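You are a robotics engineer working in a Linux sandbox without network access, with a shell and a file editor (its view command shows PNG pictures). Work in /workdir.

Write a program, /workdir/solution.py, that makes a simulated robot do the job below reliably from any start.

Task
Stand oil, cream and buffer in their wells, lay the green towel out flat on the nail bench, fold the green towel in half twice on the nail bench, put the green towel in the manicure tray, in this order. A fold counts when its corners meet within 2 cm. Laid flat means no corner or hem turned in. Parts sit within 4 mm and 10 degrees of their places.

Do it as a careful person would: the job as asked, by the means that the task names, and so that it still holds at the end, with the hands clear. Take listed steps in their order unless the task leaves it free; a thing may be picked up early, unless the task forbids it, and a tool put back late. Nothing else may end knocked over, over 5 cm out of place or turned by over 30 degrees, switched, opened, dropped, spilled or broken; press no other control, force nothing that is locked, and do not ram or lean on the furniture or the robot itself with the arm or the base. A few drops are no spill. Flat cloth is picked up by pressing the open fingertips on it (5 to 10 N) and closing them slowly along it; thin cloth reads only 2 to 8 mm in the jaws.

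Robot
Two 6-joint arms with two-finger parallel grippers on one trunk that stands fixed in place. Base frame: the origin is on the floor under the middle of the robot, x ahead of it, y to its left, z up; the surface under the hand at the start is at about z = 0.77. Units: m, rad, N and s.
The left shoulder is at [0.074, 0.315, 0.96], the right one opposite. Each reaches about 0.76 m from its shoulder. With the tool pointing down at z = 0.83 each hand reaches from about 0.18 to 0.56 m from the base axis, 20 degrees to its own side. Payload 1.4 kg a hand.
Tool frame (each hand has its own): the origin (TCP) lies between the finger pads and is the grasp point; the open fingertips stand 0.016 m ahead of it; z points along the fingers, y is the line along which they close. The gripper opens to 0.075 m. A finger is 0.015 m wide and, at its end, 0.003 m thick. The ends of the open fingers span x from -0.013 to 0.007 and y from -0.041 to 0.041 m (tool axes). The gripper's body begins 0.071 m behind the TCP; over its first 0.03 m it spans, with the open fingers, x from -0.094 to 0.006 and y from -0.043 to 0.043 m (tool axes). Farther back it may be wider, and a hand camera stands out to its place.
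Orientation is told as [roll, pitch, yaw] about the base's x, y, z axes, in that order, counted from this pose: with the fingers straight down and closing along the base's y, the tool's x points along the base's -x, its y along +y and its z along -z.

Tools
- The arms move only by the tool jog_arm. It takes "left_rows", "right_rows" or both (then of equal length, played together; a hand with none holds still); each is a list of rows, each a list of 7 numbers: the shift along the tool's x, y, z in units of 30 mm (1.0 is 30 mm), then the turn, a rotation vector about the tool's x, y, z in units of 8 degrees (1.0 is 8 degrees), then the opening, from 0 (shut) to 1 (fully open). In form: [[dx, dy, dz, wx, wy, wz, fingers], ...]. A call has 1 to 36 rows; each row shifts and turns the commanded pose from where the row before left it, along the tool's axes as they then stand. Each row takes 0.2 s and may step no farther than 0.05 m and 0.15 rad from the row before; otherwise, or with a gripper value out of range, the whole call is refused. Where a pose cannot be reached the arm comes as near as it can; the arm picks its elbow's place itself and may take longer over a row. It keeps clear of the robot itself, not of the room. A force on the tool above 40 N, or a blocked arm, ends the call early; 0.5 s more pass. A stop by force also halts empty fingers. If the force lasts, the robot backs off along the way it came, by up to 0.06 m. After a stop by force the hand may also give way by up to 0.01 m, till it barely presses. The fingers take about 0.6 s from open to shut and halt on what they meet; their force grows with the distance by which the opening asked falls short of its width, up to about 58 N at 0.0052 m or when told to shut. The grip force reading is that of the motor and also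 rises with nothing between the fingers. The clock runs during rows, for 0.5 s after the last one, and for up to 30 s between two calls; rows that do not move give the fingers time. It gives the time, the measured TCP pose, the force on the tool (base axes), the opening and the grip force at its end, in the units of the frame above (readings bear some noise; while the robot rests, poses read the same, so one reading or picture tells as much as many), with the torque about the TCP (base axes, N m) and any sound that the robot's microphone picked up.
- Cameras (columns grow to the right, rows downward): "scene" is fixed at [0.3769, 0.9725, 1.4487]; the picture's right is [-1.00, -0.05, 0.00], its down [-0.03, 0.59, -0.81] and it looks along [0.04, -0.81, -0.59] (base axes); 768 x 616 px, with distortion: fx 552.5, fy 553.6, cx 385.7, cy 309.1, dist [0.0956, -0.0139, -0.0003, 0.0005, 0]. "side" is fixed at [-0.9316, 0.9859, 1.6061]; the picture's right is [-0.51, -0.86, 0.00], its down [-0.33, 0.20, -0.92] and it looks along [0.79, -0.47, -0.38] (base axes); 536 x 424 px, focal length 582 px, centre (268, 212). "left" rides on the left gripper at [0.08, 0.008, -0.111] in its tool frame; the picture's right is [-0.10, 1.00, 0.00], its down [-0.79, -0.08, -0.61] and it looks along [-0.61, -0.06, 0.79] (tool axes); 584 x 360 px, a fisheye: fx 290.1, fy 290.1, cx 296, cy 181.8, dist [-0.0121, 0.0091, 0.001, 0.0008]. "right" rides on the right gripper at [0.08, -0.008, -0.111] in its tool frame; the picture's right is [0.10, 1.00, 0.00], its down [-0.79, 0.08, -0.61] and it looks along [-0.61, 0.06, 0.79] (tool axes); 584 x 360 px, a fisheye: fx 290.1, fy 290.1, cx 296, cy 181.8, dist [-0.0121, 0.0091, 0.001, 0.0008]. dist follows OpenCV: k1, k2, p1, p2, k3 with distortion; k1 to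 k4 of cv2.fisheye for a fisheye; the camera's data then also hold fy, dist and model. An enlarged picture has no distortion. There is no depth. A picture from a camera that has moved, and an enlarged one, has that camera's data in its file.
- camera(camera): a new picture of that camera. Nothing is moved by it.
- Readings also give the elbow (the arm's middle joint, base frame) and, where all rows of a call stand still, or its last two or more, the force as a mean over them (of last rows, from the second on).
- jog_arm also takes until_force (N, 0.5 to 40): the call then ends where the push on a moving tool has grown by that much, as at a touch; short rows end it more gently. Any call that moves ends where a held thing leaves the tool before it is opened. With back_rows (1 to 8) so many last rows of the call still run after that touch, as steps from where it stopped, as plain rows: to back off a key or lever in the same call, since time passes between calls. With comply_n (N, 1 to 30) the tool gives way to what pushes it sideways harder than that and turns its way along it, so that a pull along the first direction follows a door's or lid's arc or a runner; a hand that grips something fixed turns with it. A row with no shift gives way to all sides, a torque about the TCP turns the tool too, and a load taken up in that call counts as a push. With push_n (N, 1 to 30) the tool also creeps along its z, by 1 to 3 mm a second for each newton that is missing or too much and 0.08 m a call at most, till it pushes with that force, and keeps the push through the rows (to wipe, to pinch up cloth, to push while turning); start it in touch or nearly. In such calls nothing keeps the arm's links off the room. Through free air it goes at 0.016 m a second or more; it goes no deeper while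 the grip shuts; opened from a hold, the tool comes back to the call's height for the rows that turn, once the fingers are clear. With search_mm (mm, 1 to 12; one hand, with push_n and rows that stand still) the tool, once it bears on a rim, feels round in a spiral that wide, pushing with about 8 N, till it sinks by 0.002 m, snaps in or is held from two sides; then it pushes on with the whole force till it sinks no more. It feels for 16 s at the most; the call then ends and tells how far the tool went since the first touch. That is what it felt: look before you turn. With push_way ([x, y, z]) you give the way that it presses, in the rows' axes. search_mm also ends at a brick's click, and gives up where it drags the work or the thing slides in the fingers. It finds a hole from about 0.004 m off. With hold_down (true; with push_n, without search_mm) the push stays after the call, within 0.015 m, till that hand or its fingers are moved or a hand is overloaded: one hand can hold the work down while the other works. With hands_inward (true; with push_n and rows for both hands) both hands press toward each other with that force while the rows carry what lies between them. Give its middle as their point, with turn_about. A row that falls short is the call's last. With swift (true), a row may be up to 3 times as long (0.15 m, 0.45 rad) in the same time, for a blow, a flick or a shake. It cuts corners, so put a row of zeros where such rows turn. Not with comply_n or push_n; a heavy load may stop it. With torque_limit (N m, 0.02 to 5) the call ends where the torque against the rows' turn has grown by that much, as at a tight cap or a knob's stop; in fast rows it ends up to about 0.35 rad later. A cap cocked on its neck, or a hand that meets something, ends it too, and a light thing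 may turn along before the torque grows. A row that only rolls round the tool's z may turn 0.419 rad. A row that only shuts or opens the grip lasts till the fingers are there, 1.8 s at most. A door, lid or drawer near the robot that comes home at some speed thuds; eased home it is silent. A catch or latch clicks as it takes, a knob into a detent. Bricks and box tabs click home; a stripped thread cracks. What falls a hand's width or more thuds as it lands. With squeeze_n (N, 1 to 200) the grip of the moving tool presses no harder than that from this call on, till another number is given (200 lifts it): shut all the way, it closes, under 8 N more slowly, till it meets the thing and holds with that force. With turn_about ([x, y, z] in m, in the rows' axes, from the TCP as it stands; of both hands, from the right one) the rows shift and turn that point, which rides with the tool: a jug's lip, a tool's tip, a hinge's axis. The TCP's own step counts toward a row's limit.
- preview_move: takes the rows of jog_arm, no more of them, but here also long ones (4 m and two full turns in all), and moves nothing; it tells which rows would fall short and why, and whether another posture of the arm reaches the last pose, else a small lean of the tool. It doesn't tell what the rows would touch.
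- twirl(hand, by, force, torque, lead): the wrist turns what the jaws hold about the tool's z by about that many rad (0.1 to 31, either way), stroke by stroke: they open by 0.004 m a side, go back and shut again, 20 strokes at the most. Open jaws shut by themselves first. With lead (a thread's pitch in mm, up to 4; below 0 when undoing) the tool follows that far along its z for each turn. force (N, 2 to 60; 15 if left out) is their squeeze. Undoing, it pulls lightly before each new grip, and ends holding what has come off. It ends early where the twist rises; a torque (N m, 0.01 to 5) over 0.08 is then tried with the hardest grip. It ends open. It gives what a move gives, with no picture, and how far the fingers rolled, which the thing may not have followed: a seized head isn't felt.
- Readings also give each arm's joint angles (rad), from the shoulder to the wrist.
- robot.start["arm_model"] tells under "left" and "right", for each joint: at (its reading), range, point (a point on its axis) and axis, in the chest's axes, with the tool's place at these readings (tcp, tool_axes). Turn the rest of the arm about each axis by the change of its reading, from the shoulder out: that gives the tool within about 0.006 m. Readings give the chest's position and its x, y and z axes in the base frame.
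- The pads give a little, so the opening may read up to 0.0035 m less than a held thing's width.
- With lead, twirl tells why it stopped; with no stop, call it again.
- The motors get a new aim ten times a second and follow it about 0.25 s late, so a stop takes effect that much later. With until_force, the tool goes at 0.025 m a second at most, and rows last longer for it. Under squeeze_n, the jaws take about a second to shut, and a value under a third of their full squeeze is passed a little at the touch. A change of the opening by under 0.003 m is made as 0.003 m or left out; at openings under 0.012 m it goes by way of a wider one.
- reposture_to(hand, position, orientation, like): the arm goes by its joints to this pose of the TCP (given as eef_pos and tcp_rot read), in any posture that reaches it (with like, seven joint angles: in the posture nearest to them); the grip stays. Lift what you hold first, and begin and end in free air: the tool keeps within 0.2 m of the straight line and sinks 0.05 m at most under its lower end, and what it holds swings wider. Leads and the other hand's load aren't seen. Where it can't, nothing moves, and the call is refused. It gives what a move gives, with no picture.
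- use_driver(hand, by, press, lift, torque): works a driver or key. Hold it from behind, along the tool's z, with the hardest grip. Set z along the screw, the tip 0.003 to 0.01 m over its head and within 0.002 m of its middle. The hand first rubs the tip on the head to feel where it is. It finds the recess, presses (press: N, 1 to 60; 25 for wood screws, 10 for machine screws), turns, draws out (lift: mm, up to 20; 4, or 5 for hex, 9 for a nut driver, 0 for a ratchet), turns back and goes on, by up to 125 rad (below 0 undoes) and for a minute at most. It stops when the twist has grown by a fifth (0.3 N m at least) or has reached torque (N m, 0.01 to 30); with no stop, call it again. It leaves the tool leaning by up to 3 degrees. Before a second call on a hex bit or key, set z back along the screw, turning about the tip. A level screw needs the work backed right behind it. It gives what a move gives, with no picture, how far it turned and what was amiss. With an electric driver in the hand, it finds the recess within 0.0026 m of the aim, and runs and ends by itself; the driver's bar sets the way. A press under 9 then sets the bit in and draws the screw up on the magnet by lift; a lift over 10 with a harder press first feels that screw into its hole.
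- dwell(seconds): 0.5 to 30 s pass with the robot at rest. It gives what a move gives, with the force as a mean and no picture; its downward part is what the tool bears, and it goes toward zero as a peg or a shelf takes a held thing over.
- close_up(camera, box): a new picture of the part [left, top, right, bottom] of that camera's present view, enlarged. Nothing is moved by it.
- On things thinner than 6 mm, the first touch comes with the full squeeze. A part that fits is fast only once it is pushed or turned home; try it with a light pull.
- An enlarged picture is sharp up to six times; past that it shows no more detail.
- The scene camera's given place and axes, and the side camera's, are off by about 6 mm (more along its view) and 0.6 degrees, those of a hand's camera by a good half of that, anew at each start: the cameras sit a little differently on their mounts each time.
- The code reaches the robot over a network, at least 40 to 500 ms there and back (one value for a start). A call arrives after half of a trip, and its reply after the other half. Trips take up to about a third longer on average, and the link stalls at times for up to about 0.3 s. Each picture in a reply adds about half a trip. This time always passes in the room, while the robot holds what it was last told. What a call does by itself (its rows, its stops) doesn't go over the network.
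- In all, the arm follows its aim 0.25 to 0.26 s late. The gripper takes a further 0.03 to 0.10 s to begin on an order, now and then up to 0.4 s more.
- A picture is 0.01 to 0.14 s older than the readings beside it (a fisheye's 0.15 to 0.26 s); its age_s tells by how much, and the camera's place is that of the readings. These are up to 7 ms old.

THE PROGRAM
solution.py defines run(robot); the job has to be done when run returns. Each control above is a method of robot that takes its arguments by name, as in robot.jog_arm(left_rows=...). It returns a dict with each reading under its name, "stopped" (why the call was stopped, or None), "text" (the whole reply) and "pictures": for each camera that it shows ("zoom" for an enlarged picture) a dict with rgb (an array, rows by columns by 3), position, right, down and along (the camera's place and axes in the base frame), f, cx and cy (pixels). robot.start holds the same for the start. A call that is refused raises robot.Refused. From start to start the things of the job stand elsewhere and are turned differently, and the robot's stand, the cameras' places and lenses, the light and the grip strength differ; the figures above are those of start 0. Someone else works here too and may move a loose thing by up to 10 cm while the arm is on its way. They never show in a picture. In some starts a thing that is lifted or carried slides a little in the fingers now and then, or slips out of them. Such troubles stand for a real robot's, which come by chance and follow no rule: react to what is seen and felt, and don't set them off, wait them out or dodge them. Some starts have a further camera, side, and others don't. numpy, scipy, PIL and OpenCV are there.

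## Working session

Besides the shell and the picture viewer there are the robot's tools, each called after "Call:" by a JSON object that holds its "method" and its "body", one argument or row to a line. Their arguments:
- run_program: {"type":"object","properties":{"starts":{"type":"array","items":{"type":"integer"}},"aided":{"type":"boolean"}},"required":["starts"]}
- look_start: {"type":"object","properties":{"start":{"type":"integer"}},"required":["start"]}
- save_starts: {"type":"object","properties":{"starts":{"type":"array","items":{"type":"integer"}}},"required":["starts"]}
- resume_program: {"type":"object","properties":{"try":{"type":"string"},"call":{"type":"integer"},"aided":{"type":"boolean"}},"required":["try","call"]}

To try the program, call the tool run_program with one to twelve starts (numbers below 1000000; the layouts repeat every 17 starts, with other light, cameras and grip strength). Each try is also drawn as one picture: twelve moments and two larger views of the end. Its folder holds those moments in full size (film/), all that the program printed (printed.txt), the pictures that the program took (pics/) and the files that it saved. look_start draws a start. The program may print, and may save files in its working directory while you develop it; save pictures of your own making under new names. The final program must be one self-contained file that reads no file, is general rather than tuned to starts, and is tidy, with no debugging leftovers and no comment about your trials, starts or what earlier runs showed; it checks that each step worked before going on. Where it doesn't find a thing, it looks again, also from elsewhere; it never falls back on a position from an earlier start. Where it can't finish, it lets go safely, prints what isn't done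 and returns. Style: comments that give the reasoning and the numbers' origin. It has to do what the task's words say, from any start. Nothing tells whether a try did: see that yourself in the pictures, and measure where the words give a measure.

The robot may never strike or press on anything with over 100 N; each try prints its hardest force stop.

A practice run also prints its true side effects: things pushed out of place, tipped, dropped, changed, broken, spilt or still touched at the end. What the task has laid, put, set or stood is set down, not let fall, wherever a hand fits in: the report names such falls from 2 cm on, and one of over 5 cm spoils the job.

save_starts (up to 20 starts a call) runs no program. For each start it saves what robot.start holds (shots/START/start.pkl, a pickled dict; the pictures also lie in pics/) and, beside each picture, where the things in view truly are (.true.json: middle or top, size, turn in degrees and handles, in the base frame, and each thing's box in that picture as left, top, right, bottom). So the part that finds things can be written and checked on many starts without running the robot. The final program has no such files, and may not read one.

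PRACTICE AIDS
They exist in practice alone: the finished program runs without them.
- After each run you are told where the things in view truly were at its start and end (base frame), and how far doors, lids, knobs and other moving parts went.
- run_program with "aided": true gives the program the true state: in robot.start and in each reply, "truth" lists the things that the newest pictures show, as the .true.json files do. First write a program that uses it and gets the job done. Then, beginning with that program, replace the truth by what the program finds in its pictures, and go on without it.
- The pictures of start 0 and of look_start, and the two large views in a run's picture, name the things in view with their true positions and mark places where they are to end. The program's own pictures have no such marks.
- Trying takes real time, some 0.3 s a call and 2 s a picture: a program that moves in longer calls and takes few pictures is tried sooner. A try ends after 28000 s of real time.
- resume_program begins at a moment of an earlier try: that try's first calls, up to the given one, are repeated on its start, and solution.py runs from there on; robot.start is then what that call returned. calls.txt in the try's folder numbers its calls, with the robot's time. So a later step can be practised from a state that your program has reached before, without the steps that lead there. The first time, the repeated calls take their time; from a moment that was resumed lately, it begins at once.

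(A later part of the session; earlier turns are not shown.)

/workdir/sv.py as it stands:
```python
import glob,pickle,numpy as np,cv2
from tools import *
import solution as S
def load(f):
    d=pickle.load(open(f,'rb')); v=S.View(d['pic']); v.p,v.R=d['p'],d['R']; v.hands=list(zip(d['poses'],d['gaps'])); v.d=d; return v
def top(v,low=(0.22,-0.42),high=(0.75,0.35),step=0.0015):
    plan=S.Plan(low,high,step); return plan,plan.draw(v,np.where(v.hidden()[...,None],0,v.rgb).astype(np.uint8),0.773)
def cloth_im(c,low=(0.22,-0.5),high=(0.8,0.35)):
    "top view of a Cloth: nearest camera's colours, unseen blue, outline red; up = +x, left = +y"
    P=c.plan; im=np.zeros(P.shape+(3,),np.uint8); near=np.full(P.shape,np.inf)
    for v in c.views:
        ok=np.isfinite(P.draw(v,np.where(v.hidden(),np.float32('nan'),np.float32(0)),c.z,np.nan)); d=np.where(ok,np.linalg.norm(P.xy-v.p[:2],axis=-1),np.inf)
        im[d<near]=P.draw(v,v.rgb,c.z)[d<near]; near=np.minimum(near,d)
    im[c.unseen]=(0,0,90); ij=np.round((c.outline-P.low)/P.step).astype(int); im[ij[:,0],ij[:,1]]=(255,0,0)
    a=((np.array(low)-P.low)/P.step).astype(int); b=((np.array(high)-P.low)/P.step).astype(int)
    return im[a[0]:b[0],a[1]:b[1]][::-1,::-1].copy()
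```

```bash
cd /workdir; cat src/g_items.py; for s in 85 88 87; do echo == $s; cut -c1-220 runs/042_start$s/log.txt | head -70; done
```

```text
# ------------------------------------------------------------------------------------ oil, cream and buffer

def tint(view, colours):
    """An image that is above zero on these colours. Thresholds lie halfway to the tray's nearest other colour."""
    r, g, b = np.moveaxis(blurred(view.rgb, 0.8) + 8, -1, 0)
    images = {"pink": lambda: np.minimum((r - g) / (r + g) - 0.08, 1.5 * (b - g) / (b + g) + 0.02),
              "teal": lambda: 0.6 * (np.minimum(b, g) - r) / (np.minimum(b, g) + r) - 0.12,
              "amber": lambda: np.minimum((r - 1.55 * g) / (r + g + 60), (g - b) / (g + b) - 0.1),
              "white": lambda: np.minimum((b - r) / (b + r) + 0.14, 0.12 - abs(r - g) / (r + g))}
    image = np.max([images[colour]() for colour in colours.split()], 0)
    return np.where(view.hidden(surely=True), np.nan, 2 * np.clip(image, -0.3, 0.3)).astype(np.float32)


def prism(radius, low, high, sides=32):
    angles = (np.arange(sides) + 0.5) * 2 * np.pi / sides
    return np.array([at(radius * way(a), z) for a in angles for z in (low, high)])


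def outline(view, points):
    """Places 2 mm apart on the outline of a convex shape, and the way into the shape at each, in the picture."""
    uv = view.project(points)
    hull = cv2.convexHull(uv.astype(np.float32), returnPoints=False)[:, 0]
    places, inward = [], []
    for i, j in zip(hull, np.roll(hull, -1)):
        count = max(int(dist(points[i], points[j]) / 0.002), 1)
        places.extend(points[i] + ((np.arange(count) + 0.5) / count)[:, None] * (points[j] - points[i]))
        inward.extend([way(heading(uv[j] - uv[i]) + np.pi / 2)] * count)
    return np.array(places), np.array(inward)


class Item:
    """A thing that goes into a well. Its parts are convex shapes of known colours, measured in enlarged pictures."""

    def __init__(self, name, width, height, hold, shows, parts, square=False):
        self.name, self.width, self.height, self.parts, self.square = name, width, height, parts, square
        self.shows = shows  # the least share of its outline that has its colours when it stands upright in its well
        self.hold = hold    # height of the TCP over the foot: the fingertips stay 5 mm or more above the well's rim
        self.foot, self.yaw = None, 0.0
        self.share = 0  #DEV

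    def solid(self):
        if self.square:
            return Solid(self.foot, self.foot[2] + self.height, [self.width / 2] * 2, self.yaw)
        return Solid(self.foot, self.foot[2] + self.height, radius=self.width / 2)

    def search(self, views, tray, bench):
        """The foot at which the parts cover most of their colours: in the tray, or on the bench round it."""
        xy = Plan((bench.edge, tray.p[1] - 0.26), (bench.edge + 0.32, tray.p[1] + 0.26), 0.004).xy.reshape(-1, 2)
        feet = np.c_[xy, tray.level(xy)][np.isfinite(tray.level(xy))]
        cover = 1.0
        for view, (colours, shape) in itertools.product(views, self.parts):
            # The colour has to fill the outline, and must end at it; a thing in front only weakens the first test.
            middle, image = shape.mean(0), np.clip(np.nan_to_num(tint(view, colours)) * 10, 0, 1)
            spokes = outline(view, tray.p + shape)[0][::3] - tray.p - middle
            core, inside, outside = (
                sample(image, view.project(feet[:, None] + middle + points)).mean(1)
                for points in (spokes / 2, spokes - 0.002 * unit(spokes), spokes + 0.004 * unit(spokes)))
            cover = cover * np.maximum(core / 2 + inside - 1.5 * outside, 0.05)
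        return feet[np.argmax(cover)]

    def fit(self, views, foot, axes, loose=False, sunk=0.0):
        """Move the shape till its outline fits the pictures. Returns its foot, its axes and the share that fits.

        It stays upright on its level unless it is loose, as in the fingers; so much of it may be sunk in a well.
        """
        pairs = [(k, view, tint(view, colours), np.maximum(shape, [-1, -1, sunk]))
                 for k, view in enumerate(views) for colours, shape in self.parts]
        # How far it may be off in shift and turn. Blur and shade also swell each outline a little, and shift it up,
        # down and in depth; sideways they act alike on both edges, so that direction is the one to trust.
        sizes = np.r_[0.01, 0.01, 0.004 * loose, [0.01 * loose] * 2, 0.3 * self.square,
                      [0.0007 * loose, 0.002 * loose] * len(views), [0.0002] * len(pairs)]
        x = np.zeros(len(sizes))
        placed = lambda x: (foot + (x * sizes)[:3], rot_vec((x * sizes)[3:6]) @ axes)
        for reach in (6, 4, 2, 1.2):    # mm
            p, R = placed(x)
            matches = []
            for k, view, image, shape in pairs:
                pixel = 1000 * dist(view.p, p) / view.f[0]
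                places, inward = outline(view, p + shape @ R.T)
                edge, weight = match_edges(image, view.project(places), inward, max(reach / pixel, 2))
                matches.append((k, view, (places - p) @ R, edge, inward * pixel, weight))
            weights, scale = np.concatenate([match[-1] for match in matches]), 0.25 * reach + 0.1

            def misses(x):
                (p, R), (shifts, swells) = placed(x), np.split((x * sizes)[6:], [2 * len(views)])
                return np.concatenate([
                    np.sum((view.project(p + shifts[2 * k] * UP + shifts[2 * k + 1] * unit(p - view.p) + own @ R.T) - edge)
                           * inward, 1) - 1000 * swell for (k, view, own, edge, inward, _), swell in zip(matches, swells)])

            robust = lambda r: np.sign(r) * scale * np.sqrt(np.log1p((r / scale) ** 2))
            x = least_squares(lambda x: np.r_[weights * robust(misses(x)), x], x, max_nfev=15).x
        self.swell = (x * sizes)[6:]  #DEV
        return placed(x) + (np.mean((weights > 0.3) & (abs(misses(x)) < 0.8)),)

    def cover(self, views, foot, axes, sunk):
        """The share of its least visible part that shows the part's colours, in the picture that shows it best."""
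        shares = np.zeros((len(self.parts), len(views)))
        for (i, (colours, shape)), (k, view) in itertools.product(enumerate(self.parts), enumerate(views)):
            mask = np.zeros(view.rgb.shape[:2], np.uint8)
            uv = view.project(foot + np.maximum(shape, [-1, -1, sunk]) @ axes.T)
            cv2.fillConvexPoly(mask, cv2.convexHull(uv.astype(np.int32)), 1)
            shares[i, k] = np.sum(tint(view, colours)[mask > 0] > 0) / max(mask.sum(), 1)
        return shares.max(1).min()

    def locate(self, views, tray, bench, near=None):
        """Find the item standing upright in some pictures, near a place or anywhere. Returns whether it was found."""
        guesses = [(near, 0.0)] if near is not None else [(tray.well(self.name), Tray.DEPTH), (None, 0.0)]
        yaws = self.yaw + np.radians([0, 30, 60] if self.square else [0])
        for guess, sunk in guesses:
            guess = self.search(views, tray, bench) if guess is None else guess
            # The item's colours cover half of its outline or more; those of an empty well a fifth at the most.
            if self.cover(views, guess, rot_z(self.yaw), sunk) < 0.25:
                continue
            fits = [self.fit(views, guess, rot_z(yaw), sunk=sunk) for yaw in yaws]
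            foot, axes, share = max(fits, key=lambda fit: fit[2])
            self.share = share, self.cover(views, foot, axes, sunk)  #DEV
            # A well leaves it less than a millimetre, so what fits farther off than the cameras err is not in it.
            placed = dist(foot, guess) < 0.006 and share > 0.15 if sunk else share > 0.24
            if placed and self.cover(views, foot, axes, sunk) > (self.shows if sunk else 0.35):
                self.foot, self.yaw = (guess if sunk else foot), heading(axes[:, 0])
                return True
        return False


def items():
    return [Item("oil", 0.030, 0.082, 0.038, 0.3, [("amber", prism(0.015, 0.001, 0.047)),
                                                   ("white", prism(0.0063, 0.066, 0.08, 12))]),
            Item("cream", 0.047, 0.046, 0.037, 0.52, [("teal", prism(0.0228, 0.035, 0.0457)),
                                                      ("white teal", prism(0.023, 0.0015, 0.0455))]),
            Item("buffer", 0.025, 0.090, 0.05, 0.6, [("pink", prism(0.0172, 0.0003, 0.0897, 4))], square=True)]


class Stander:
    """Stands the items in their wells, with the left hand."""

    SPARE = 0.024   # how much wider than an item the fingers are opened

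    def __init__(self, rig, tray, bench):
        self.rig, self.arm, self.tray, self.bench, self.items = rig, rig.left, tray, bench, items()

    def seated(self, item):
        return dist(item.foot, self.tray.well(item.name)) < 0.004

    def survey(self):
        """Find the tray and the items. One may hide another, so the scene camera and the hand's work together."""
        missing = self.items
        for dy, yaw in ((0.0, 0.0), (-0.1, 0.7), (0.1, -0.5)):
            self.tray, view = track_tray(self.rig, self.tray)
            views = [view]
            try:
                self.rig.travel({self.arm: self.arm.view_of(self.tray.p[:2] + [-0.03, dy], yaw)}, rest=2)
                views.append(self.look(self.arm))
            except Lost:
                pass    # out of reach: the scene camera has to do alone
            missing = [item for item in missing if not item.locate(views, self.tray, self.bench)]
            log('survey', [(i.name, np.round(i.share, 2), off_item(i)) for i in self.items])
            if not missing:
                return
        raise Trouble("the %s is nowhere to be seen standing" % missing[0].name)

    def look(self, arm, at_points=None):
        """A picture whose camera is placed by the tray's edges in it, which is finer than the arm's readings."""
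        view = self.rig.look(arm, at_points)
        fitted = copy.copy(view)
        count = search_camera(fitted, self.tray, 0.02 if arm else 0.004, 0.004)[0]
        log('  look', arm and arm.name, count, mm(view.on_level(fitted.project(self.tray.p), Tray.TOP) - self.tray.p))
        return fitted if count >= 40 else view

    @staticmethod
    def pose(item, foot, yaw, lean, back=0.0):
        """The tool's pose on an item, or drawn back from it along a line from which the camera sees all of it."""
        return foot + item.hold * UP - back * aim(yaw, lean / 2)[:, 2], aim(yaw, lean)

    def plan(self, item):
        """The lean, the yaws for taking and setting, and the lift, that keep the hand clearest of the other items."""
        arm, well = self.arm, self.tray.well(item.name)
        others = [other.solid() for other in self.items if other is not item]
        options = []
        for lean in np.radians(np.arange(0, 56, 5)):
            ends = []
            for foot, faces in ((item.foot, item.yaw), (well, self.tray.yaw)):
                yaws = wrap(faces + np.arange(4) * np.pi / 2) if item.square else np.radians(np.arange(-70, 71, 10))
                found = []
                for yaw in yaws:
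                    poses = [self.pose(item, foot, yaw, lean, back) for back in (0, 0.03, 0.09)]
                    if min(arm.room(*pose) for pose in poses) > 0.02:
                        clear = min(clearance(hand_points(*pose, item.width + self.SPARE), others) for pose in poses)
                        # More than 18 mm of room gains nothing; then the straighter wrist wins.
                        found.append((min(clear, 0.018) - 0.004 * abs(wrap(yaw - arm.outward(foot))), yaw))
                ends.append(max(found, default=(-1.0, 0.0)))
            options.append((min(ends)[0] + 0.2 * max(ends)[0] - 0.006 * lean, lean, ends[0][1], ends[1][1]))
        score, lean, take, put = max(options)
        if score < 0:
            raise Lost("the hand has no room round the %s" % item.name)
        # Carried low, a thing that slips has not far to fall; 2 cm over the rims it clears them even if it slides.
        for lift in Tray.DEPTH + np.array([0.02, 0.035, 0.05, 0.07, 0.09]):
            stops = [(item.foot + t * (well - item.foot) + lift * UP, take + t * (put - take)) for t in np.linspace(0, 1, 12)]
            points = [np.vstack([hand_points(*self.pose(item, foot, yaw, lean), item.width), foot + prism(0.6 * item.width, 0, 0)])
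                      for foot, yaw in stops[1:-1]]
            if clearance(np.vstack(points), others) > 0.01:
                break
        log('plan', item.name, 'score', mm(score), np.round(np.degrees([lean, take, put])), 'lift', mm(lift))
        return lean, take, put, lift

    def hold_at(self, foot, axes):
        """Note where the item in the fingers is, in the tool's axes."""
        p, R = self.arm.pose()
        self.held = R.T @ (foot - p), R.T @ axes

    def held_place(self):
        p, R = self.arm.pose()
        return p + R @ self.held[0], R @ self.held[1]

    def holding(self, foot, yaw):
        """The tool's pose that brings the held item upright to this place."""
        R = rot_z(yaw) @ self.held[1].T
        return foot - R @ self.held[0], R

    def stand(self, item):
        """One attempt at bringing an item from where it stands into its well."""
        rig, arm = self.rig, self.arm
        lean, take, put, lift = self.plan(item)
        foot, well = item.foot, self.tray.well(item.name)
        pose = lambda back=0.0: {arm: self.pose(item, foot, take, lean, back)}
        arm.grip = min((item.width + self.SPARE) / 0.075, 1.0)
        rig.travel(pose(0.09), rest=2)
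        # Someone may have moved it while the arm was on its way.
        if not any(item.locate([rig.look(*eye)], self.tray, self.bench, foot) and dist(item.foot, foot) < 0.006
                   for eye in ((arm,), (None, self.tray.box(0.07, 0.1)))):
            raise Lost("the %s is not where it was" % item.name)
        log(' again', np.round(item.share, 2), mm(item.foot - foot), off_item(item))
        rig.move(pose(0.02), speed=0.12)
        rig.settle(pose(), 0.002)
        rig.fingers({arm: 0.0}, squeeze_n=40)
        try:
            # The fingers centre the item between them; across them it stays where it stood.
            p, R = arm.pose()
            self.hold_at(foot + R[:, 1] * np.dot(p - item.hold * UP - foot, R[:, 1]), rot_z(take))
            self.taken = self.held[1]
            self.check(item)
            stopped = any(rig.move({arm: self.holding(place + lift * UP, yaw)}, speed=0.1)
                          for place, yaw in ((foot, take), (well, put)))
            self.check(item)
            if stopped or not self.insert(item, put):
                # On the rim it would topple, so it goes back to where it stood.
                rig.move({arm: [self.holding(at(self.held_place()[0], well[2] + lift), put),
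                                self.holding(foot + lift * UP, take), self.holding(foot, take)]}, speed=0.1)
        finally:
            rig.fingers({arm: min((item.width + self.SPARE) / 0.075, 1.0)}, rows=3, squeeze_n=200)
            p, R = arm.pose()
            rig.move({arm: (p - 0.09 * aim(arm.yaw(), lean / 2)[:, 2], R)}, speed=0.1)

    def check(self, item):
        if abs(self.arm.gap - item.width) > 0.006:
            raise Lost("the %s is not in the fingers" % item.name)

    def sight(self, item):
        """See where the held item is: the hand's camera fixes it across the fingers, the scene camera along them."""
        views = [self.look(self.arm), self.look(None, self.tray.box(0.01, 0.08))]
        foot, axes, share, cover = None, None, 0.0, 0.0
        for slide in (0, 0.008, 0.016):     # if it does not fit well, it may have slid down between the fingers
            fit = item.fit(views, self.held_place()[0] - slide * UP, self.arm.pose()[1] @ self.taken, loose=True)
            # The well's own edges can pass for the item's outline, but they do not have its colours.
            if foot is None or fit[2] > share + 0.05 and item.cover(views, *fit[:2], 0.0) > 0.9 * cover:
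                (foot, axes, share), cover = fit, item.cover(views, *fit[:2], 0.0)
            if share > (0.45 if item.square else 0.28):
                break
        log(' sight', round(share, 2), slide, 'moved', mm(foot - self.held_place()[0]), np.round(np.degrees(vec_of(axes @ self.held_place()[1].T)), 1), 'at', mm(foot - self.tray.well(item.name)), 'true', true_foot(item) is not None and mm(true_foot(item) - foot), keep_sight(item, views, *self.held_place(), self.tray))
        if share > 0.15:
            self.hold_at(foot, axes)

    def line_up(self, goal):
        """Bring the held foot just above a place, on the arc by which the shoulder alone would lower it there."""
        arm = self.arm
        for _ in range(14):
            foot, J = self.held_place()[0], arm.chain.jacobian(arm.q + arm.offset)[:, :3]
            levers = J[:3] + np.cross(J[3:].T, foot - arm.pose()[0]).T
            steps = np.linalg.solve(levers, goal - foot)
            # Turret and elbow set where the arc meets the rim's level; the shoulder only keeps 4 mm above it.
            across = np.linalg.norm(levers - np.outer(levers[:, 1], levers[2] / levers[2, 1]), axis=0)
            steps[1] += 0.004 / levers[2, 1]
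            far = abs(steps) * [across[0], abs(levers[2, 1]), across[2]] > [0.0003, 0.002, 0.0004]
            if not far.any():
                break
            self.rig.inch(arm, np.r_[far * (0.5 * steps + 0.15 * arm.PLAY[:3] * np.sign(steps)), 0, 0, 0])
        log('  lined', _, mm(steps * [across[0], abs(levers[2, 1]), across[2]]))

    def depth(self):
        return Tray.TOP - self.held_place()[0][2]

    def lower(self, item, depth):
        """Inch the held item down till it is so deep in the well, or goes no farther."""
        stalls = 0
        while self.depth() < depth and stalls < 2:
            before = self.depth()
            self.rig.inch(self.arm, np.array([0, 0.011, 0, 0, 0, 0]))
            self.check(item)
            # Well above the rim, a stall is more likely the joint's friction than a touch.
            stalls += (1 if before > -0.002 else 0.5) * (self.depth() < before + 0.001)

    def insert(self, item, yaw):
        """Lower the held item into its well, which leaves it less than a millimetre all round."""
        rig, arm, well = self.rig, self.arm, self.tray.well(item.name)
        # Should it land on the rim, it is lifted and tried a millimetre aside. Sliding would drag the tray along.
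        for attempt, aside in enumerate([(0, 0), (0, 0), (1, 0), (-1, 0), (0, 0), (0, 1), (0, -1), (2, 0), (-2, 0)]):
            if attempt in (0, 1, 4):
                self.sight(item)
            if attempt == 0 or np.linalg.norm(vec_of(self.held_place()[1] @ rot_z(-yaw))) > 0.035:
                rig.settle({arm: self.holding(well + (Tray.DEPTH + 0.006) * UP, yaw)}, 0.0012, 3)
            self.line_up(well + at(0.001 * np.array(aside), Tray.DEPTH - 0.0005))
            self.lower(item, 0.004)
            log(' probe', aside, mm(self.held_place()[0] - well), np.round(np.degrees(vec_of(self.held_place()[1] @ rot_z(-yaw))), 1), arm.force)
            p, R = arm.pose()
            if self.depth() > 0.004:
                rig.move({arm: (p - (Tray.DEPTH - self.depth()) * UP, R)}, speed=0.03, free=False)
                log(' bottom', mm(self.held_place()[0] - well), arm.force)
                self.lower(item, Tray.DEPTH + 0.03)
                log(' felt', mm(self.held_place()[0] - well), arm.force)
                if abs(self.depth() - Tray.DEPTH) < 0.008:
                    return True
                if self.depth() > Tray.DEPTH:
                    # It sits higher in the fingers than it seemed, so what has stopped it may be only the rim.
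                    self.hold_at(at(self.held_place()[0], Tray.TOP), self.held_place()[1])
            rig.move({arm: (at(p, arm.pose()[0][2] + self.depth() + 0.006), R)}, speed=0.05)
        return False

    def run(self):
        self.survey()
        for item in self.items:
            for _ in range(5):
                if self.seated(item):
                    break
                try:
                    self.stand(item)
                except Lost as lost:
                    print("Trying again, as", lost)
                self.survey()
            if not self.seated(item):
                raise Trouble("the %s does not stand in its well" % item.name)
== 85
   3.0    8 #2 tray [458. 456. 792.] 4 support 0.84
   3.0   15 #3  cal None 472 worst 0.3
   7.7   26 #5  cal left 343 worst 0.3
  12.3   39 #7  cal left 350 worst 1.3
  15.1   47 #9  cal left 368 worst 1.8
  26.6   70 #12  cal right 82 worst 2.2
  31.3   88 #14  cal right 280 worst 1.8
  37.2  101 #16  cal right 318 worst 5.4
  45.0  111 #18  cal None 475 worst 5.4
  45.0  112 #18 bench edge -5.3 middle -25.6 mirror 0.4 gauge -0.4
  45.0  114 #19  tray 465 [-0.1  0.2  0. ] -0.03
  48.5  119 #21   look left 337 [-4.6  0.3  0. ]
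  48.5  124 #21 survey [('oil', array([0.25, 0.67]), [np.float64(0.0), np.float64(0.0), np.float64(0.0)]), ('cream', array([0.57, 0.9 ]), [np.float64(-0.1), np.float64(-1.3), np.float64(0.0)]), ('buffer', array([0.6 , 0.
  48.5  125 #21 plan oil score 14.7 [30. 10. 40.] lift 36.0
  55.4  137 #23  again [0.3  0.38] [ 2.8 -1.   0. ] [np.float64(2.8), np.float64(-0.9), np.float64(0.0)]
  66.1  162 #30   look left 87 [-11.   -9.9   0. ]
  66.1  165 #31   look None 38 [4.9 1.7 0. ]
  66.1  167 #31  sight 0.14 0.016 moved [-10.2  -7.6  -0.5] [0.2 0.1 0. ] at [-11.  -19.9  30.3] true [ 12.    4.  -27.3] 
  71.5  176 #33 stopped: stopped in row 2 (left hand): the held thing left the tool; the commanded pose is now the measured one
  83.5  199 #45   lined 12 [ 0.3  1.6 -0.1]
  88.1  207 #48 PRINT Trying again, as the oil is not in the fingers
  89.9  211 #50  tray 125 [-9.8 -2.7  0. ] -0.65
  89.9  216 #51 tray [458. 464. 792.] 0 support 0.88
  89.9  220 #52  tray 467 [ 2.1 -0.5  0. ] -0.46
  89.9  222 #53  tray 477 [0.1 0.  0. ] 0.01
  96.0  228 #55   look left 374 [-4.1  0.2  0. ]
  96.0  231 #55 survey [('oil', array([0.3 , 0.38]), [np.float64(150.2), np.float64(-92.0), np.float64(26.0)]), ('cream', array([0.53, 0.91]), [np.float64(-0.1), np.float64(-0.8), np.float64(0.0)]), ('buffer', array([0.7
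 101.8  240 #57  tray 476 [0.1 0.  0. ] 0.0
 104.8  248 #59   look left 314 [-4.  -2.5  0. ]
 104.8  248 #59 survey [('oil', array([0.3 , 0.38]), [np.float64(150.2), np.float64(-92.0), np.float64(26.0)]), ('cream', array([0.53, 0.91]), [np.float64(-0.1), np.float64(-0.8), np.float64(0.0)]), ('buffer', array([0.7
 108.1  254 #61  tray 481 [0.1 0.  0. ] 0.0
 111.7  261 #63   look left 362 [-1.6 -3.2  0. ]
 111.7  263 #63 survey [('oil', array([0.18, 0.26]), [np.float64(150.2), np.float64(-92.0), np.float64(26.0)]), ('cream', array([0.53, 0.91]), [np.float64(-0.1), np.float64(-0.8), np.float64(0.0)]), ('buffer', array([0.7
 111.7  263 #63 PRINT Stopped: the oil is nowhere to be seen standing
 116.5  268 #64 PRINT Not done: oil, cream and buffer stood in their wells; the towel laid out flat; the towel folded twice; the towel put in the tray
 116.5  268 #64 end
== 88
   2.7    6 #2 tray [522. 258. 792.] 270 support 0.71
   2.7   12 #3  cal None 528 worst 0.2
   8.8   25 #5  cal left 347 worst 0.3
  14.1   36 #7  cal left 403 worst 0.8
  17.0   44 #9  cal left 368 worst 2.3
  29.4   64 #12  cal right 378 worst 2.3
  34.2   72 #14  cal right 250 worst 2.3
  37.7   82 #16  cal right 220 worst 8.2
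  41.6   88 #18  cal right 334 worst 2.9
  48.2   96 #20  cal None 531 worst 2.9
  48.2   97 #20 bench edge -8.4 middle -37.1 mirror -7.6 gauge 0.6
  48.2  100 #21  tray 519 [0.1 0.2 0. ] -0.0
  53.2  105 #23   look left 371 [-1.7  0.8  0. ]
  53.2  110 #23 survey [('oil', array([0.45, 0.69]), [np.float64(-0.8), np.float64(0.6), np.float64(0.0)]), ('cream', array([0.54, 0.87]), [np.float64(-0.2), np.float64(0.8), np.float64(0.0)]), ('buffer', array([0.84, 0.
  53.2  112 #23 plan oil score 11.2 [ 45.  60. -20.] lift 66.0
  64.0  125 #25  again [0.41 0.62] [1.6 1.9 0. ] [np.float64(0.8), np.float64(2.5), np.float64(0.0)]
  76.3  148 #31   look left 220 [-1.3  1.5  0. ]
  76.3  150 #32   look None 472 [0.2 0.1 0. ]
  76.3  153 #32  sight 0.27 0.016 moved [ 1.3 -1.8 -0.1] [0.1 0.  0. ] at [ 0.6 -0.  70. ] true [-1.  -1.1 -2. ] 
  84.6  169 #37   lined 3 [ 0.2  1.9 -0.2]
  87.8  176 #40  probe (0, 0) [-1.3  0.2  6.3] [-0.2  0.9  0. ] [-8.8 -1.7  0.9]
  89.1  179 #41  bottom [-1.   0.3  1.1] [1.1 0.5 1.2]
  92.3  186 #44  felt [ 0.5 -0.2 -0.7] [-8.4 -0.9  6.6]
  99.7  203 #48  tray 503 [0.5 0.5 0. ] -0.06
 103.6  210 #50   look left 354 [-1.3  0.6  0. ]
 103.6  213 #50 survey [('oil', array([0.28, 0.68]), [np.float64(-1.5), np.float64(0.1), np.float64(0.0)]), ('cream', array([0.56, 0.87]), [np.float64(-0.3), np.float64(0.7), np.float64(0.0)]), ('buffer', array([0.9 , 0.
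 103.6  213 #50 plan cream score 12.2 [ 50. -50.  30.] lift 86.0
 111.8  228 #52  again [0.75 0.89] [0.7 1.4 0. ] [np.float64(0.4), np.float64(2.1), np.float64(0.0)]
 122.8  247 #57 stopped: stopped in row 13 (left hand): the held thing left the tool; the commanded pose is now the measured one
 126.5  251 #59 PRINT Trying again, as the cream is not in the fingers
 130.0  257 #61  tray 500 [0.5 0.5 0. ] -0.06
 133.9  264 #63   look left 337 [-1.8  0.3  0. ]
 133.9  268 #63 survey [('oil', array([0.26, 0.65]), [np.float64(-1.5), np.float64(0.1), np.float64(0.0)]), ('cream', array([0.19, 0.29]), [np.float64(-96.9), np.float64(28.1), np.float64(-8.0)]), ('buffer', array([0.92,
 141.8  278 #65  tray 497 [0.5 0.5 0. ] -0.05
 146.8  287 #67   look left 396 [-0.1 -0.5  0. ]
 146.8  289 #67 survey [('oil', array([0.26, 0.65]), [np.float64(-1.5), np.float64(0.1), np.float64(0.0)]), ('cream', array([0.15, 0.31]), [np.float64(-96.9), np.float64(28.1), np.float64(-8.0)]), ('buffer', array([0.92,
 153.2  297 #69  tray 495 [0.5 0.5 0. ] -0.06
 157.1  305 #71   look left 351 [-2.4  2.   0. ]
 157.1  307 #71 survey [('oil', array([0.26, 0.65]), [np.float64(-1.5), np.float64(0.1), np.float64(0.0)]), ('cream', array([0.13, 0.31]), [np.float64(-96.9), np.float64(28.1), np.float64(-8.0)]), ('buffer', array([0.92,
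 157.1  307 #71 PRINT Stopped: the cream is nowhere to be seen standing
 162.4  312 #72 PRINT Not done: oil, cream and buffer stood in their wells; the towel laid out flat; the towel folded twice; the towel put in the tray
 162.4  312 #72 end
== 87
   5.3   13 #2 tray [466. 370. 792.] 270 support 0.67
   5.3   21 #3  cal None 462 worst 0.2
  11.3   34 #5  cal left 264 worst 0.2
  16.2   46 #7  cal left 253 worst 0.4
  19.4   53 #9  cal left 304 worst 2.1
  31.6   78 #12  cal right 40 worst 2.1
  37.2   93 #14  cal right 23 worst 2.1
  44.0  113 #16  cal right 41 worst 2.5
  51.6  131 #18  cal right 32 worst 4.5
  57.7  148 #20  cal right 63 worst 2.1
  67.8  164 #22  cal None 467 worst 2.1
  67.8  169 #23 tray [464. 396. 792.] 270 support 0.81
  67.8  173 #24  cal None 460 worst 0.2
  73.6  184 #26  cal left 253 worst 0.2
  77.9  196 #28  cal left 268 worst 0.4
  80.9  206 #30  cal left 285 worst 2.9
  93.2  227 #33  cal right 32 worst 2.8
  98.4  240 #35  cal right 20 worst 3.2
 103.7  256 #37  cal right 58 worst 5.2
 111.3  273 #39  cal right 35 worst 5.7
 116.4  283 #41  cal right 67 worst 2.9
 126.3  301 #43  cal None 470 worst 2.9
 126.3  304 #44 tray [462. 396. 792.] 270 support 0.78
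 126.3  308 #45  cal None 462 worst 0.2
 132.0  318 #47  cal left 262 worst 0.2
 136.2  328 #49  cal left 257 worst 0.2
 139.2  336 #51  cal left 304 worst 2.0
 151.6  353 #54  cal right 36 worst 2.0
 156.9  365 #56  cal right 27 worst 2.0
 162.9  381 #58  cal right 52 worst 5.8
 170.5  398 #60  cal right 26 worst 2.0
 175.4  413 #62  cal right 61 worst 2.0
 185.1  430 #64  cal None 468 worst 2.0
 185.1  430 #64 PRINT Stopped: the cameras cannot be calibrated on the tray
 185.1  430 #64 PRINT Not done: oil, cream and buffer stood in their wells; the towel laid out flat; the towel folded twice; the towel put in the tray
 185.1  430 #64 end
```

```bash
cd /workdir; python3 an7.py 2>&1 | tail -40; cat t_p.py; python3 t_p.py 2>&1 | tail -40
```

```text
038_start51 L lean  0 true   2.2 w 261 press   1.7 shut   2.1 z  0.1 gap 4.0 | d_press  -0.5 d_shut  -0.1 | dz   10 | e    1 along  -13
038_start51 R lean  0 true   3.5 w 271 press   2.2 shut   2.9 z -2.3 gap 4.3 | d_press  -1.3 d_shut  -0.6 | dz    1 | e   16 along   -7
038_start52 L lean  1 true   2.2 w 277 press   3.8 shut   1.7 z  3.2 gap 4.1 | d_press   1.6 d_shut  -0.5 | dz    5 | e   10 along  -10
038_start52 R lean  1 true  -1.4 w 273 press   1.8 shut   4.7 z -2.0 gap 4.3 | d_press   3.2 d_shut   6.1 | dz    9 | e    4 along  -10
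038_start57 L lean  1 true  -4.0 w 274 press   3.7 shut   4.1 z -2.7 gap 5.8 | d_press   7.7 d_shut   8.1 | dz   29 | e   -8 along    1
038_start57 R lean  0 true  -5.4 w 272 press   0.7 shut   3.6 z -1.5 gap 4.9 | d_press   6.1 d_shut   9.0 | dz   -1 | e    9 along    1
038_start61 L lean 23 true   3.8 w 268 press   1.9 shut  11.9 z  4.7 gap 3.9 | d_press  -1.9 d_shut   8.1 | dz  -18 | e   27 along  -12
038_start61 R lean  1 true   2.3 w 275 press  -0.2 shut  10.1 z  2.1 gap 4.2 | d_press  -2.5 d_shut   7.8 | dz    6 | e    9 along  -13
038_start64 L lean  1 true  -3.0 w 269 press   2.5 shut   3.1 z -1.7 gap 4.1 | d_press   5.5 d_shut   6.1 | dz   36 | e   -7 along   -9
038_start64 R lean  0 true   0.3 w 270 press   0.9 shut   0.5 z  0.4 gap 4.2 | d_press   0.6 d_shut   0.2 | dz   14 | e   -7 along  -11
040_start52 L lean  1 true   0.5 w 277 press   2.8 shut   1.9 z  3.7 gap 4.5 | d_press   3.8 d_shut   2.9 | dz    2 | e   11 along  -16
040_start52 R lean  1 true  -2.3 w 273 press   4.3 shut   6.3 z -1.5 gap 4.0 | d_press  10.1 d_shut  12.1 | dz   21 | e  -10 along  -15
041_start68 L lean  0 true  -3.1 w 275 press  -0.3 shut   1.0 z -2.8 gap 4.4 | d_press   4.3 d_shut   5.6 | dz    2 | e   18 along  -12
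041_start68 R lean  0 true  -1.3 w 265 press   2.8 shut   3.1 z -0.8 gap 3.7 | d_press   7.6 d_shut   7.9 | dz   19 | e   -1 along  -14
041_start68 L lean  0 true  -3.8 w 272 press   1.5 shut   0.2 z -2.8 gap 4.1 | d_press   6.8 d_shut   5.5 | dz   27 | e  -11 along    2
041_start68 R lean  0 true   1.7 w 264 press   0.3 shut   2.0 z -0.6 gap 3.7 | d_press   2.1 d_shut   3.8 | dz   -3 | e   10 along    4
041_start77 L lean 17 true   0.3 w 272 press   5.0 shut   6.7 z  6.6 gap 4.0 | d_press   6.2 d_shut   7.9 | dz   11 | e    2 along  -16
041_start77 R lean  0 true  -8.2 w 267 press   1.3 shut   8.3 z  1.9 gap 4.0 | d_press  13.0 d_shut  20.0 | dz   39 | e  -28 along  -12
041_start79 L lean  0 true  -1.2 w 276 press   0.5 shut   3.9 z  3.4 gap 4.0 | d_press   3.2 d_shut   6.6 | dz    3 | e   12 along  -20
041_start79 R lean  1 true  -1.2 w 271 press   2.5 shut   6.7 z  1.7 gap 4.0 | d_press   7.2 d_shut  11.4 | dz   11 | e  -10 along  -16
041_start83 L lean  0 true   1.9 w 276 press  -0.1 shut   0.5 z  2.1 gap 3.8 | d_press  -0.5 d_shut   0.1 | dz    3 | e    4 along   -9
041_start83 R lean  1 true   2.9 w 274 press  -0.9 shut   1.8 z  1.9 gap 3.8 | d_press  -0.3 d_shut   2.4 | dz   -2 | e   11 along   -6
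041_start84 L lean 12 true  -2.2 w 275 press  -4.0 shut   6.9 z  2.9 gap 4.2 | d_press  -0.3 d_shut  10.6 | dz    3 | e   11 along  -19
041_start84 R lean  0 true  -6.2 w 274 press   0.2 shut  11.1 z -3.3 gap 3.8 | d_press   9.9 d_shut  20.8 | dz   42 | e  -33 along  -13
042_start101 L lean 15 true  -1.3 w 270 press  -3.4 shut   1.2 z  3.7 gap 4.2 | d_press  -0.6 d_shut   4.0 | dz    6 | e   12 along  -12
042_start101 R lean  1 true   3.2 w 270 press   0.5 shut   2.0 z  1.4 gap 4.0 | d_press   0.8 d_shut   2.3 | dz   15 | e    2 along  -12
042_start89 L lean  0 true  -5.9 w 273 press  -1.3 shut  -0.5 z  3.8 gap 4.8 | d_press   6.1 d_shut   6.9 | dz    4 | e    6 along   -5
042_start89 R lean  1 true  -6.4 w 274 press   1.7 shut   3.4 z  1.7 gap 4.1 | d_press  11.6 d_shut  13.3 | dz   -8 | e   28 along   -4
042_start90 L lean  0 true   2.7 w 270 press   1.2 shut   1.3 z  5.0 gap 4.2 | d_press   0.0 d_shut   0.1 | dz  -17 | e   16 along  -19
042_start90 R lean  0 true   1.6 w 275 press   0.7 shut   7.5 z  4.1 gap 4.6 | d_press   2.6 d_shut   9.4 | dz    6 | e    2 along  -18
042_start90 L lean  0 true   0.1 w 275 press   1.1 shut   1.9 z  4.8 gap 4.2 | d_press   2.5 d_shut   3.3 | dz    4 | e   12 along   -7
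042_start90 R lean  0 true   0.3 w 276 press   1.2 shut   5.0 z  4.4 gap 4.2 | d_press   4.4 d_shut   8.2 | dz    1 | e   15 along   -5
042_start92 L lean  0 true  -0.1 w 266 press   0.7 shut   1.0 z  2.3 gap 4.0 | d_press   2.3 d_shut   2.6 | dz   15 | e    0 along  -15
042_start92 R lean  0 true   0.8 w 275 press   0.3 shut   2.5 z -2.3 gap 9.0 | d_press   3.0 d_shut   5.2 | dz    5 | e    8 along   -9
042_start93 L lean  0 true   2.7 w 275 press   0.4 shut   3.6 z  6.7 gap 4.0 | d_press  -0.8 d_shut   2.4 | dz    6 | e    7 along   -8
042_start93 R lean  0 true   1.8 w 272 press  -0.3 shut   2.2 z -1.4 gap 3.6 | d_press   1.4 d_shut   3.9 | dz    5 | e    3 along  -10
042_start97 L lean  0 true  -0.4 w 276 press   0.8 shut   1.8 z  2.5 gap 4.2 | d_press   2.7 d_shut   3.7 | dz    8 | e    3 along   -4
042_start97 R lean  0 true   3.5 w 275 press   1.3 shut   3.1 z  0.3 gap 4.0 | d_press   1.3 d_shut   3.1 | dz    0 | e   14 along   -3
042_start99 L lean  1 true  -2.2 w 271 press   3.8 shut   6.2 z  5.7 gap 4.2 | d_press   7.5 d_shut   9.9 | dz   35 | e    7 along   -6
042_start99 R lean  0 true  -2.4 w 273 press  -1.2 shut   1.6 z -4.9 gap 3.5 | d_press   4.7 d_shut   7.5 | dz   -1 | e   11 along   -5
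import re,glob,sys,itertools
from sv import *
import solution as S
def packets(pats):
  for r in sorted(sum((glob.glob('runs/'+p) for p in pats),[])):
    fs=sorted(glob.glob(r+'/s[0-9]*.pkl')); tags=[f.split('/')[-1][5:-4] for f in fs]; last=-9
    for k,t in enumerate(tags):
        if t!='survey' or k+1>=len(fs) or tags[k+1]!='survey' or k==last+1: continue
        d=pickle.load(open(fs[k+1],'rb')); tw=d['towel']
        if not tw or not 0.24<tw['lies_open']<0.3: continue
        C=np.array(tw['own_corners'])@d['gauge'][0].T+d['gauge'][1]
        if max(S.dist(a[:2],b[:2]) for a in C for b in C)>0.07: continue
        vs=[load(fs[k]),load(fs[k+1])]
        if vs[0].d['cam']!=vs[1].d['cam']: continue
        last=k
        yield r[5:],k,vs,(load(fs[k+2]) if k+2<len(fs) and tags[k+2]=='zoom' else None),C
if __name__=='__main__':
  for r,k,vs,zm,C in packets(['03[5-9]_*','04*']):
    tray=C[0,1]>0.05
    if tray: continue
    c=S.Cloth(vs,S.BENCH_Z+0.014+0.006*tray); mid,along,L,W=S.Folder.axes(c); m=C[:,:2].mean(0)-mid
    out=along*np.sign(along@m); ah=S.left_of(out)*np.sign(S.left_of(out)@m)
    own=(c.outline-mid)@np.c_[out,ah]; ws=[]
    for a,b in ((0.06,0.09),(-0.07,-0.03)):
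        q=(own[:,0]>a)&(own[:,0]<b); ws.append(np.median(own[q&(own[:,1]>0),1])-np.median(own[q&(own[:,1]<0),1]))
    for a,b in ((0.02,0.05),(-0.05,-0.02)):
        q=(own[:,1]>a)&(own[:,1]<b); ws.append(np.median(own[q&(own[:,0]>0),0])-np.median(own[q&(own[:,0]<0),0]))
    P=(C[:,:2]@np.c_[out,ah])*1000; o=np.argsort(C[:,2]); b=o[0]; order=[b,3-b,(3-b)^1,b^1]; P=P[order]-P[order].max(0)
    D=lambda i,j:np.linalg.norm(P[i]-P[j])
    print(r,k,'all %4.1f mirror %4.1f'%(max(D(i,j) for i in range(4) for j in range(4)),max(D(0,1),D(1,2),D(2,3),D(0,3))),'| L %.0f W %.0f fill %.3f'%(L*1e3,W*1e3,c.area/L/W),'w,l',np.round(np.array(ws)*1000).astype(int),'notch %.0f %.0f'%(1000*c.notch(out,ah),1000*c.notch(ah,out)),'|',np.round(P).astype(int).tolist(),'z',np.round(C[order,2]*1000-770).astype(int))
037_start17 87 all 19.0 mirror 18.4 | L 212 W 138 fill 0.938 w,l [131 133 210 200] notch 3 2 | [[-17, -16], [-12, 0], [0, -10], [-16, -18]] z [ 3  6 15 30]
037_start17 91 all 21.6 mirror 21.6 | L 209 W 133 fill 0.959 w,l [130 130 207 196] notch 2 2 | [[-17, -16], [-13, 0], [0, -9], [-20, -17]] z [ 3  6 15 30]
037_start17 95 all 24.0 mirror 24.0 | L 208 W 134 fill 0.959 w,l [128 132 205 199] notch 3 3 | [[-16, -17], [-12, 0], [0, -12], [-23, -18]] z [ 3  6 16 30]
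037_start20 81 all 34.0 mirror 23.4 | L 218 W 144 fill 0.938 w,l [140 137 214 206] notch 3 25 | [[-7, -10], [-26, 0], [-15, -21], [0, -22]] z [ 7  8 22 22]
037_start20 85 all 34.4 mirror 23.8 | L 217 W 144 fill 0.920 w,l [141 135 213 202] notch 4 18 | [[-7, -10], [-25, 0], [-15, -21], [0, -23]] z [ 7  8 22 22]
037_start20 89 all 34.9 mirror 23.1 | L 218 W 147 fill 0.910 w,l [142 136 213 202] notch 3 18 | [[-7, -11], [-26, 0], [-16, -21], [0, -23]] z [ 7  8 22 22]
037_start31 83 all 23.8 mirror 21.2 | L 213 W 144 fill 0.934 w,l [136 136 209 203] notch 10 11 | [[-24, -10], [-17, 0], [0, -13], [-14, -5]] z [ 3  9 19 20]
037_start31 87 all 23.4 mirror 21.4 | L 212 W 142 fill 0.937 w,l [137 134 207 200] notch 13 13 | [[-23, -10], [-16, 0], [0, -14], [-15, -4]] z [ 3  9 19 21]
037_start31 91 all 22.8 mirror 19.8 | L 214 W 139 fill 0.935 w,l [136 133 208 198] notch 13 15 | [[-23, -10], [-14, 0], [0, -14], [-17, -4]] z [ 3  9 19 22]
037_start32 77 all 19.0 mirror 19.0 | L 216 W 143 fill 0.948 w,l [135 138 211 210] notch 4 2 | [[-19, -2], [0, 0], [-4, -2], [-1, -8]] z [ 3  5 16 20]
037_start32 81 all 18.9 mirror 18.9 | L 211 W 142 fill 0.939 w,l [136 136 206 200] notch 3 3 | [[-18, -2], [0, 0], [-4, -2], [0, -8]] z [ 3  5 16 20]
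037_start32 85 all 18.2 mirror 18.2 | L 211 W 141 fill 0.949 w,l [136 135 204 202] notch 2 1 | [[-18, -2], [0, 0], [-4, -2], [-2, -9]] z [ 3  6 16 21]
038_start51 67 all 15.8 mirror 15.8 | L 205 W 140 fill 0.974 w,l [135 136 203 203] notch 9 8 | [[-5, -15], [0, 0], [-1, -8], [-12, -4]] z [ 3  5 19 30]
038_start52 64 all 16.8 mirror 16.8 | L 214 W 150 fill 0.926 w,l [143 138 209 209] notch -0 1 | [[-9, -10], [-1, -5], [0, 0], [-15, -7]] z [ 4 12 24 23]
038_start57 78 all 27.7 mirror 27.7 | L 212 W 159 fill 0.934 w,l [152 149 209 202] notch 13 20 | [[-1, -20], [-3, -11], [0, -5], [-20, 0]] z [ 3  8 25 30]
038_start61 77 all 31.3 mirror 31.3 | L 215 W 146 fill 0.940 w,l [142 137 213 203] notch -0 0 | [[-15, -11], [-4, -1], [0, 0], [-12, -29]] z [ 3  8 22 22]
038_start64 78 all 17.2 mirror 13.6 | L 213 W 145 fill 0.963 w,l [140 141 210 205] notch 10 8 | [[-15, -2], [-5, -9], [0, -10], [-9, 0]] z [ 3  8 19 20]
039_start52 22 all 22.5 mirror 22.5 | L 216 W 148 fill 0.938 w,l [143 140 211 207] notch -0 0 | [[-11, -6], [-1, -4], [0, 0], [-11, -20]] z [ 4 11 25 23]
040_start52 12 all 14.8 mirror 11.2 | L 215 W 145 fill 0.950 w,l [139 141 211 204] notch 1 1 | [[-14, 0], [-5, -6], [0, -5], [-11, -9]] z [ 6 10 23 25]
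041_start68 104 all 32.7 mirror 32.7 | L 222 W 154 fill 0.911 w,l [148 148 220 204] notch 1 26 | [[-18, -26], [-22, -15], [0, -13], [-30, 0]] z [ 3  7 14 25]
041_start83 86 all 12.2 mirror 12.2 | L 214 W 144 fill 0.945 w,l [137 139 211 205] notch 4 2 | [[-9, -11], [-3, 0], [0, -8], [-10, -10]] z [ 3  6 25 32]
042_start89 103 all 29.6 mirror 29.6 | L 219 W 148 fill 0.942 w,l [143 143 216 208] notch 2 1 | [[-10, -30], [-10, 0], [0, -5], [-19, -10]] z [ 3  3 19 25]
042_start92 88 all 20.9 mirror 16.3 | L 215 W 149 fill 0.944 w,l [139 144 211 205] notch 8 9 | [[-21, -6], [-14, 0], [0, -9], [-12, -4]] z [ 3  8 17 27]
042_start93 61 all 17.1 mirror 11.4 | L 217 W 143 fill 0.951 w,l [140 137 213 207] notch 1 1 | [[-15, -8], [-7, -4], [0, 0], [-8, -8]] z [ 3  8 16 22]
042_start97 67 all 18.0 mirror 18.0 | L 212 W 141 fill 0.949 w,l [133 137 210 202] notch 5 2 | [[-11, -12], [-7, 0], [0, 0], [-18, -3]] z [ 3  6 22 31]
042_start99 101 all 26.2 mirror 19.1 | L 216 W 147 fill 0.928 w,l [136 139 214 206] notch -0 0 | [[-25, -10], [-19, 0], [0, -1], [-8, -9]] z [ 3  4 16 22]
```

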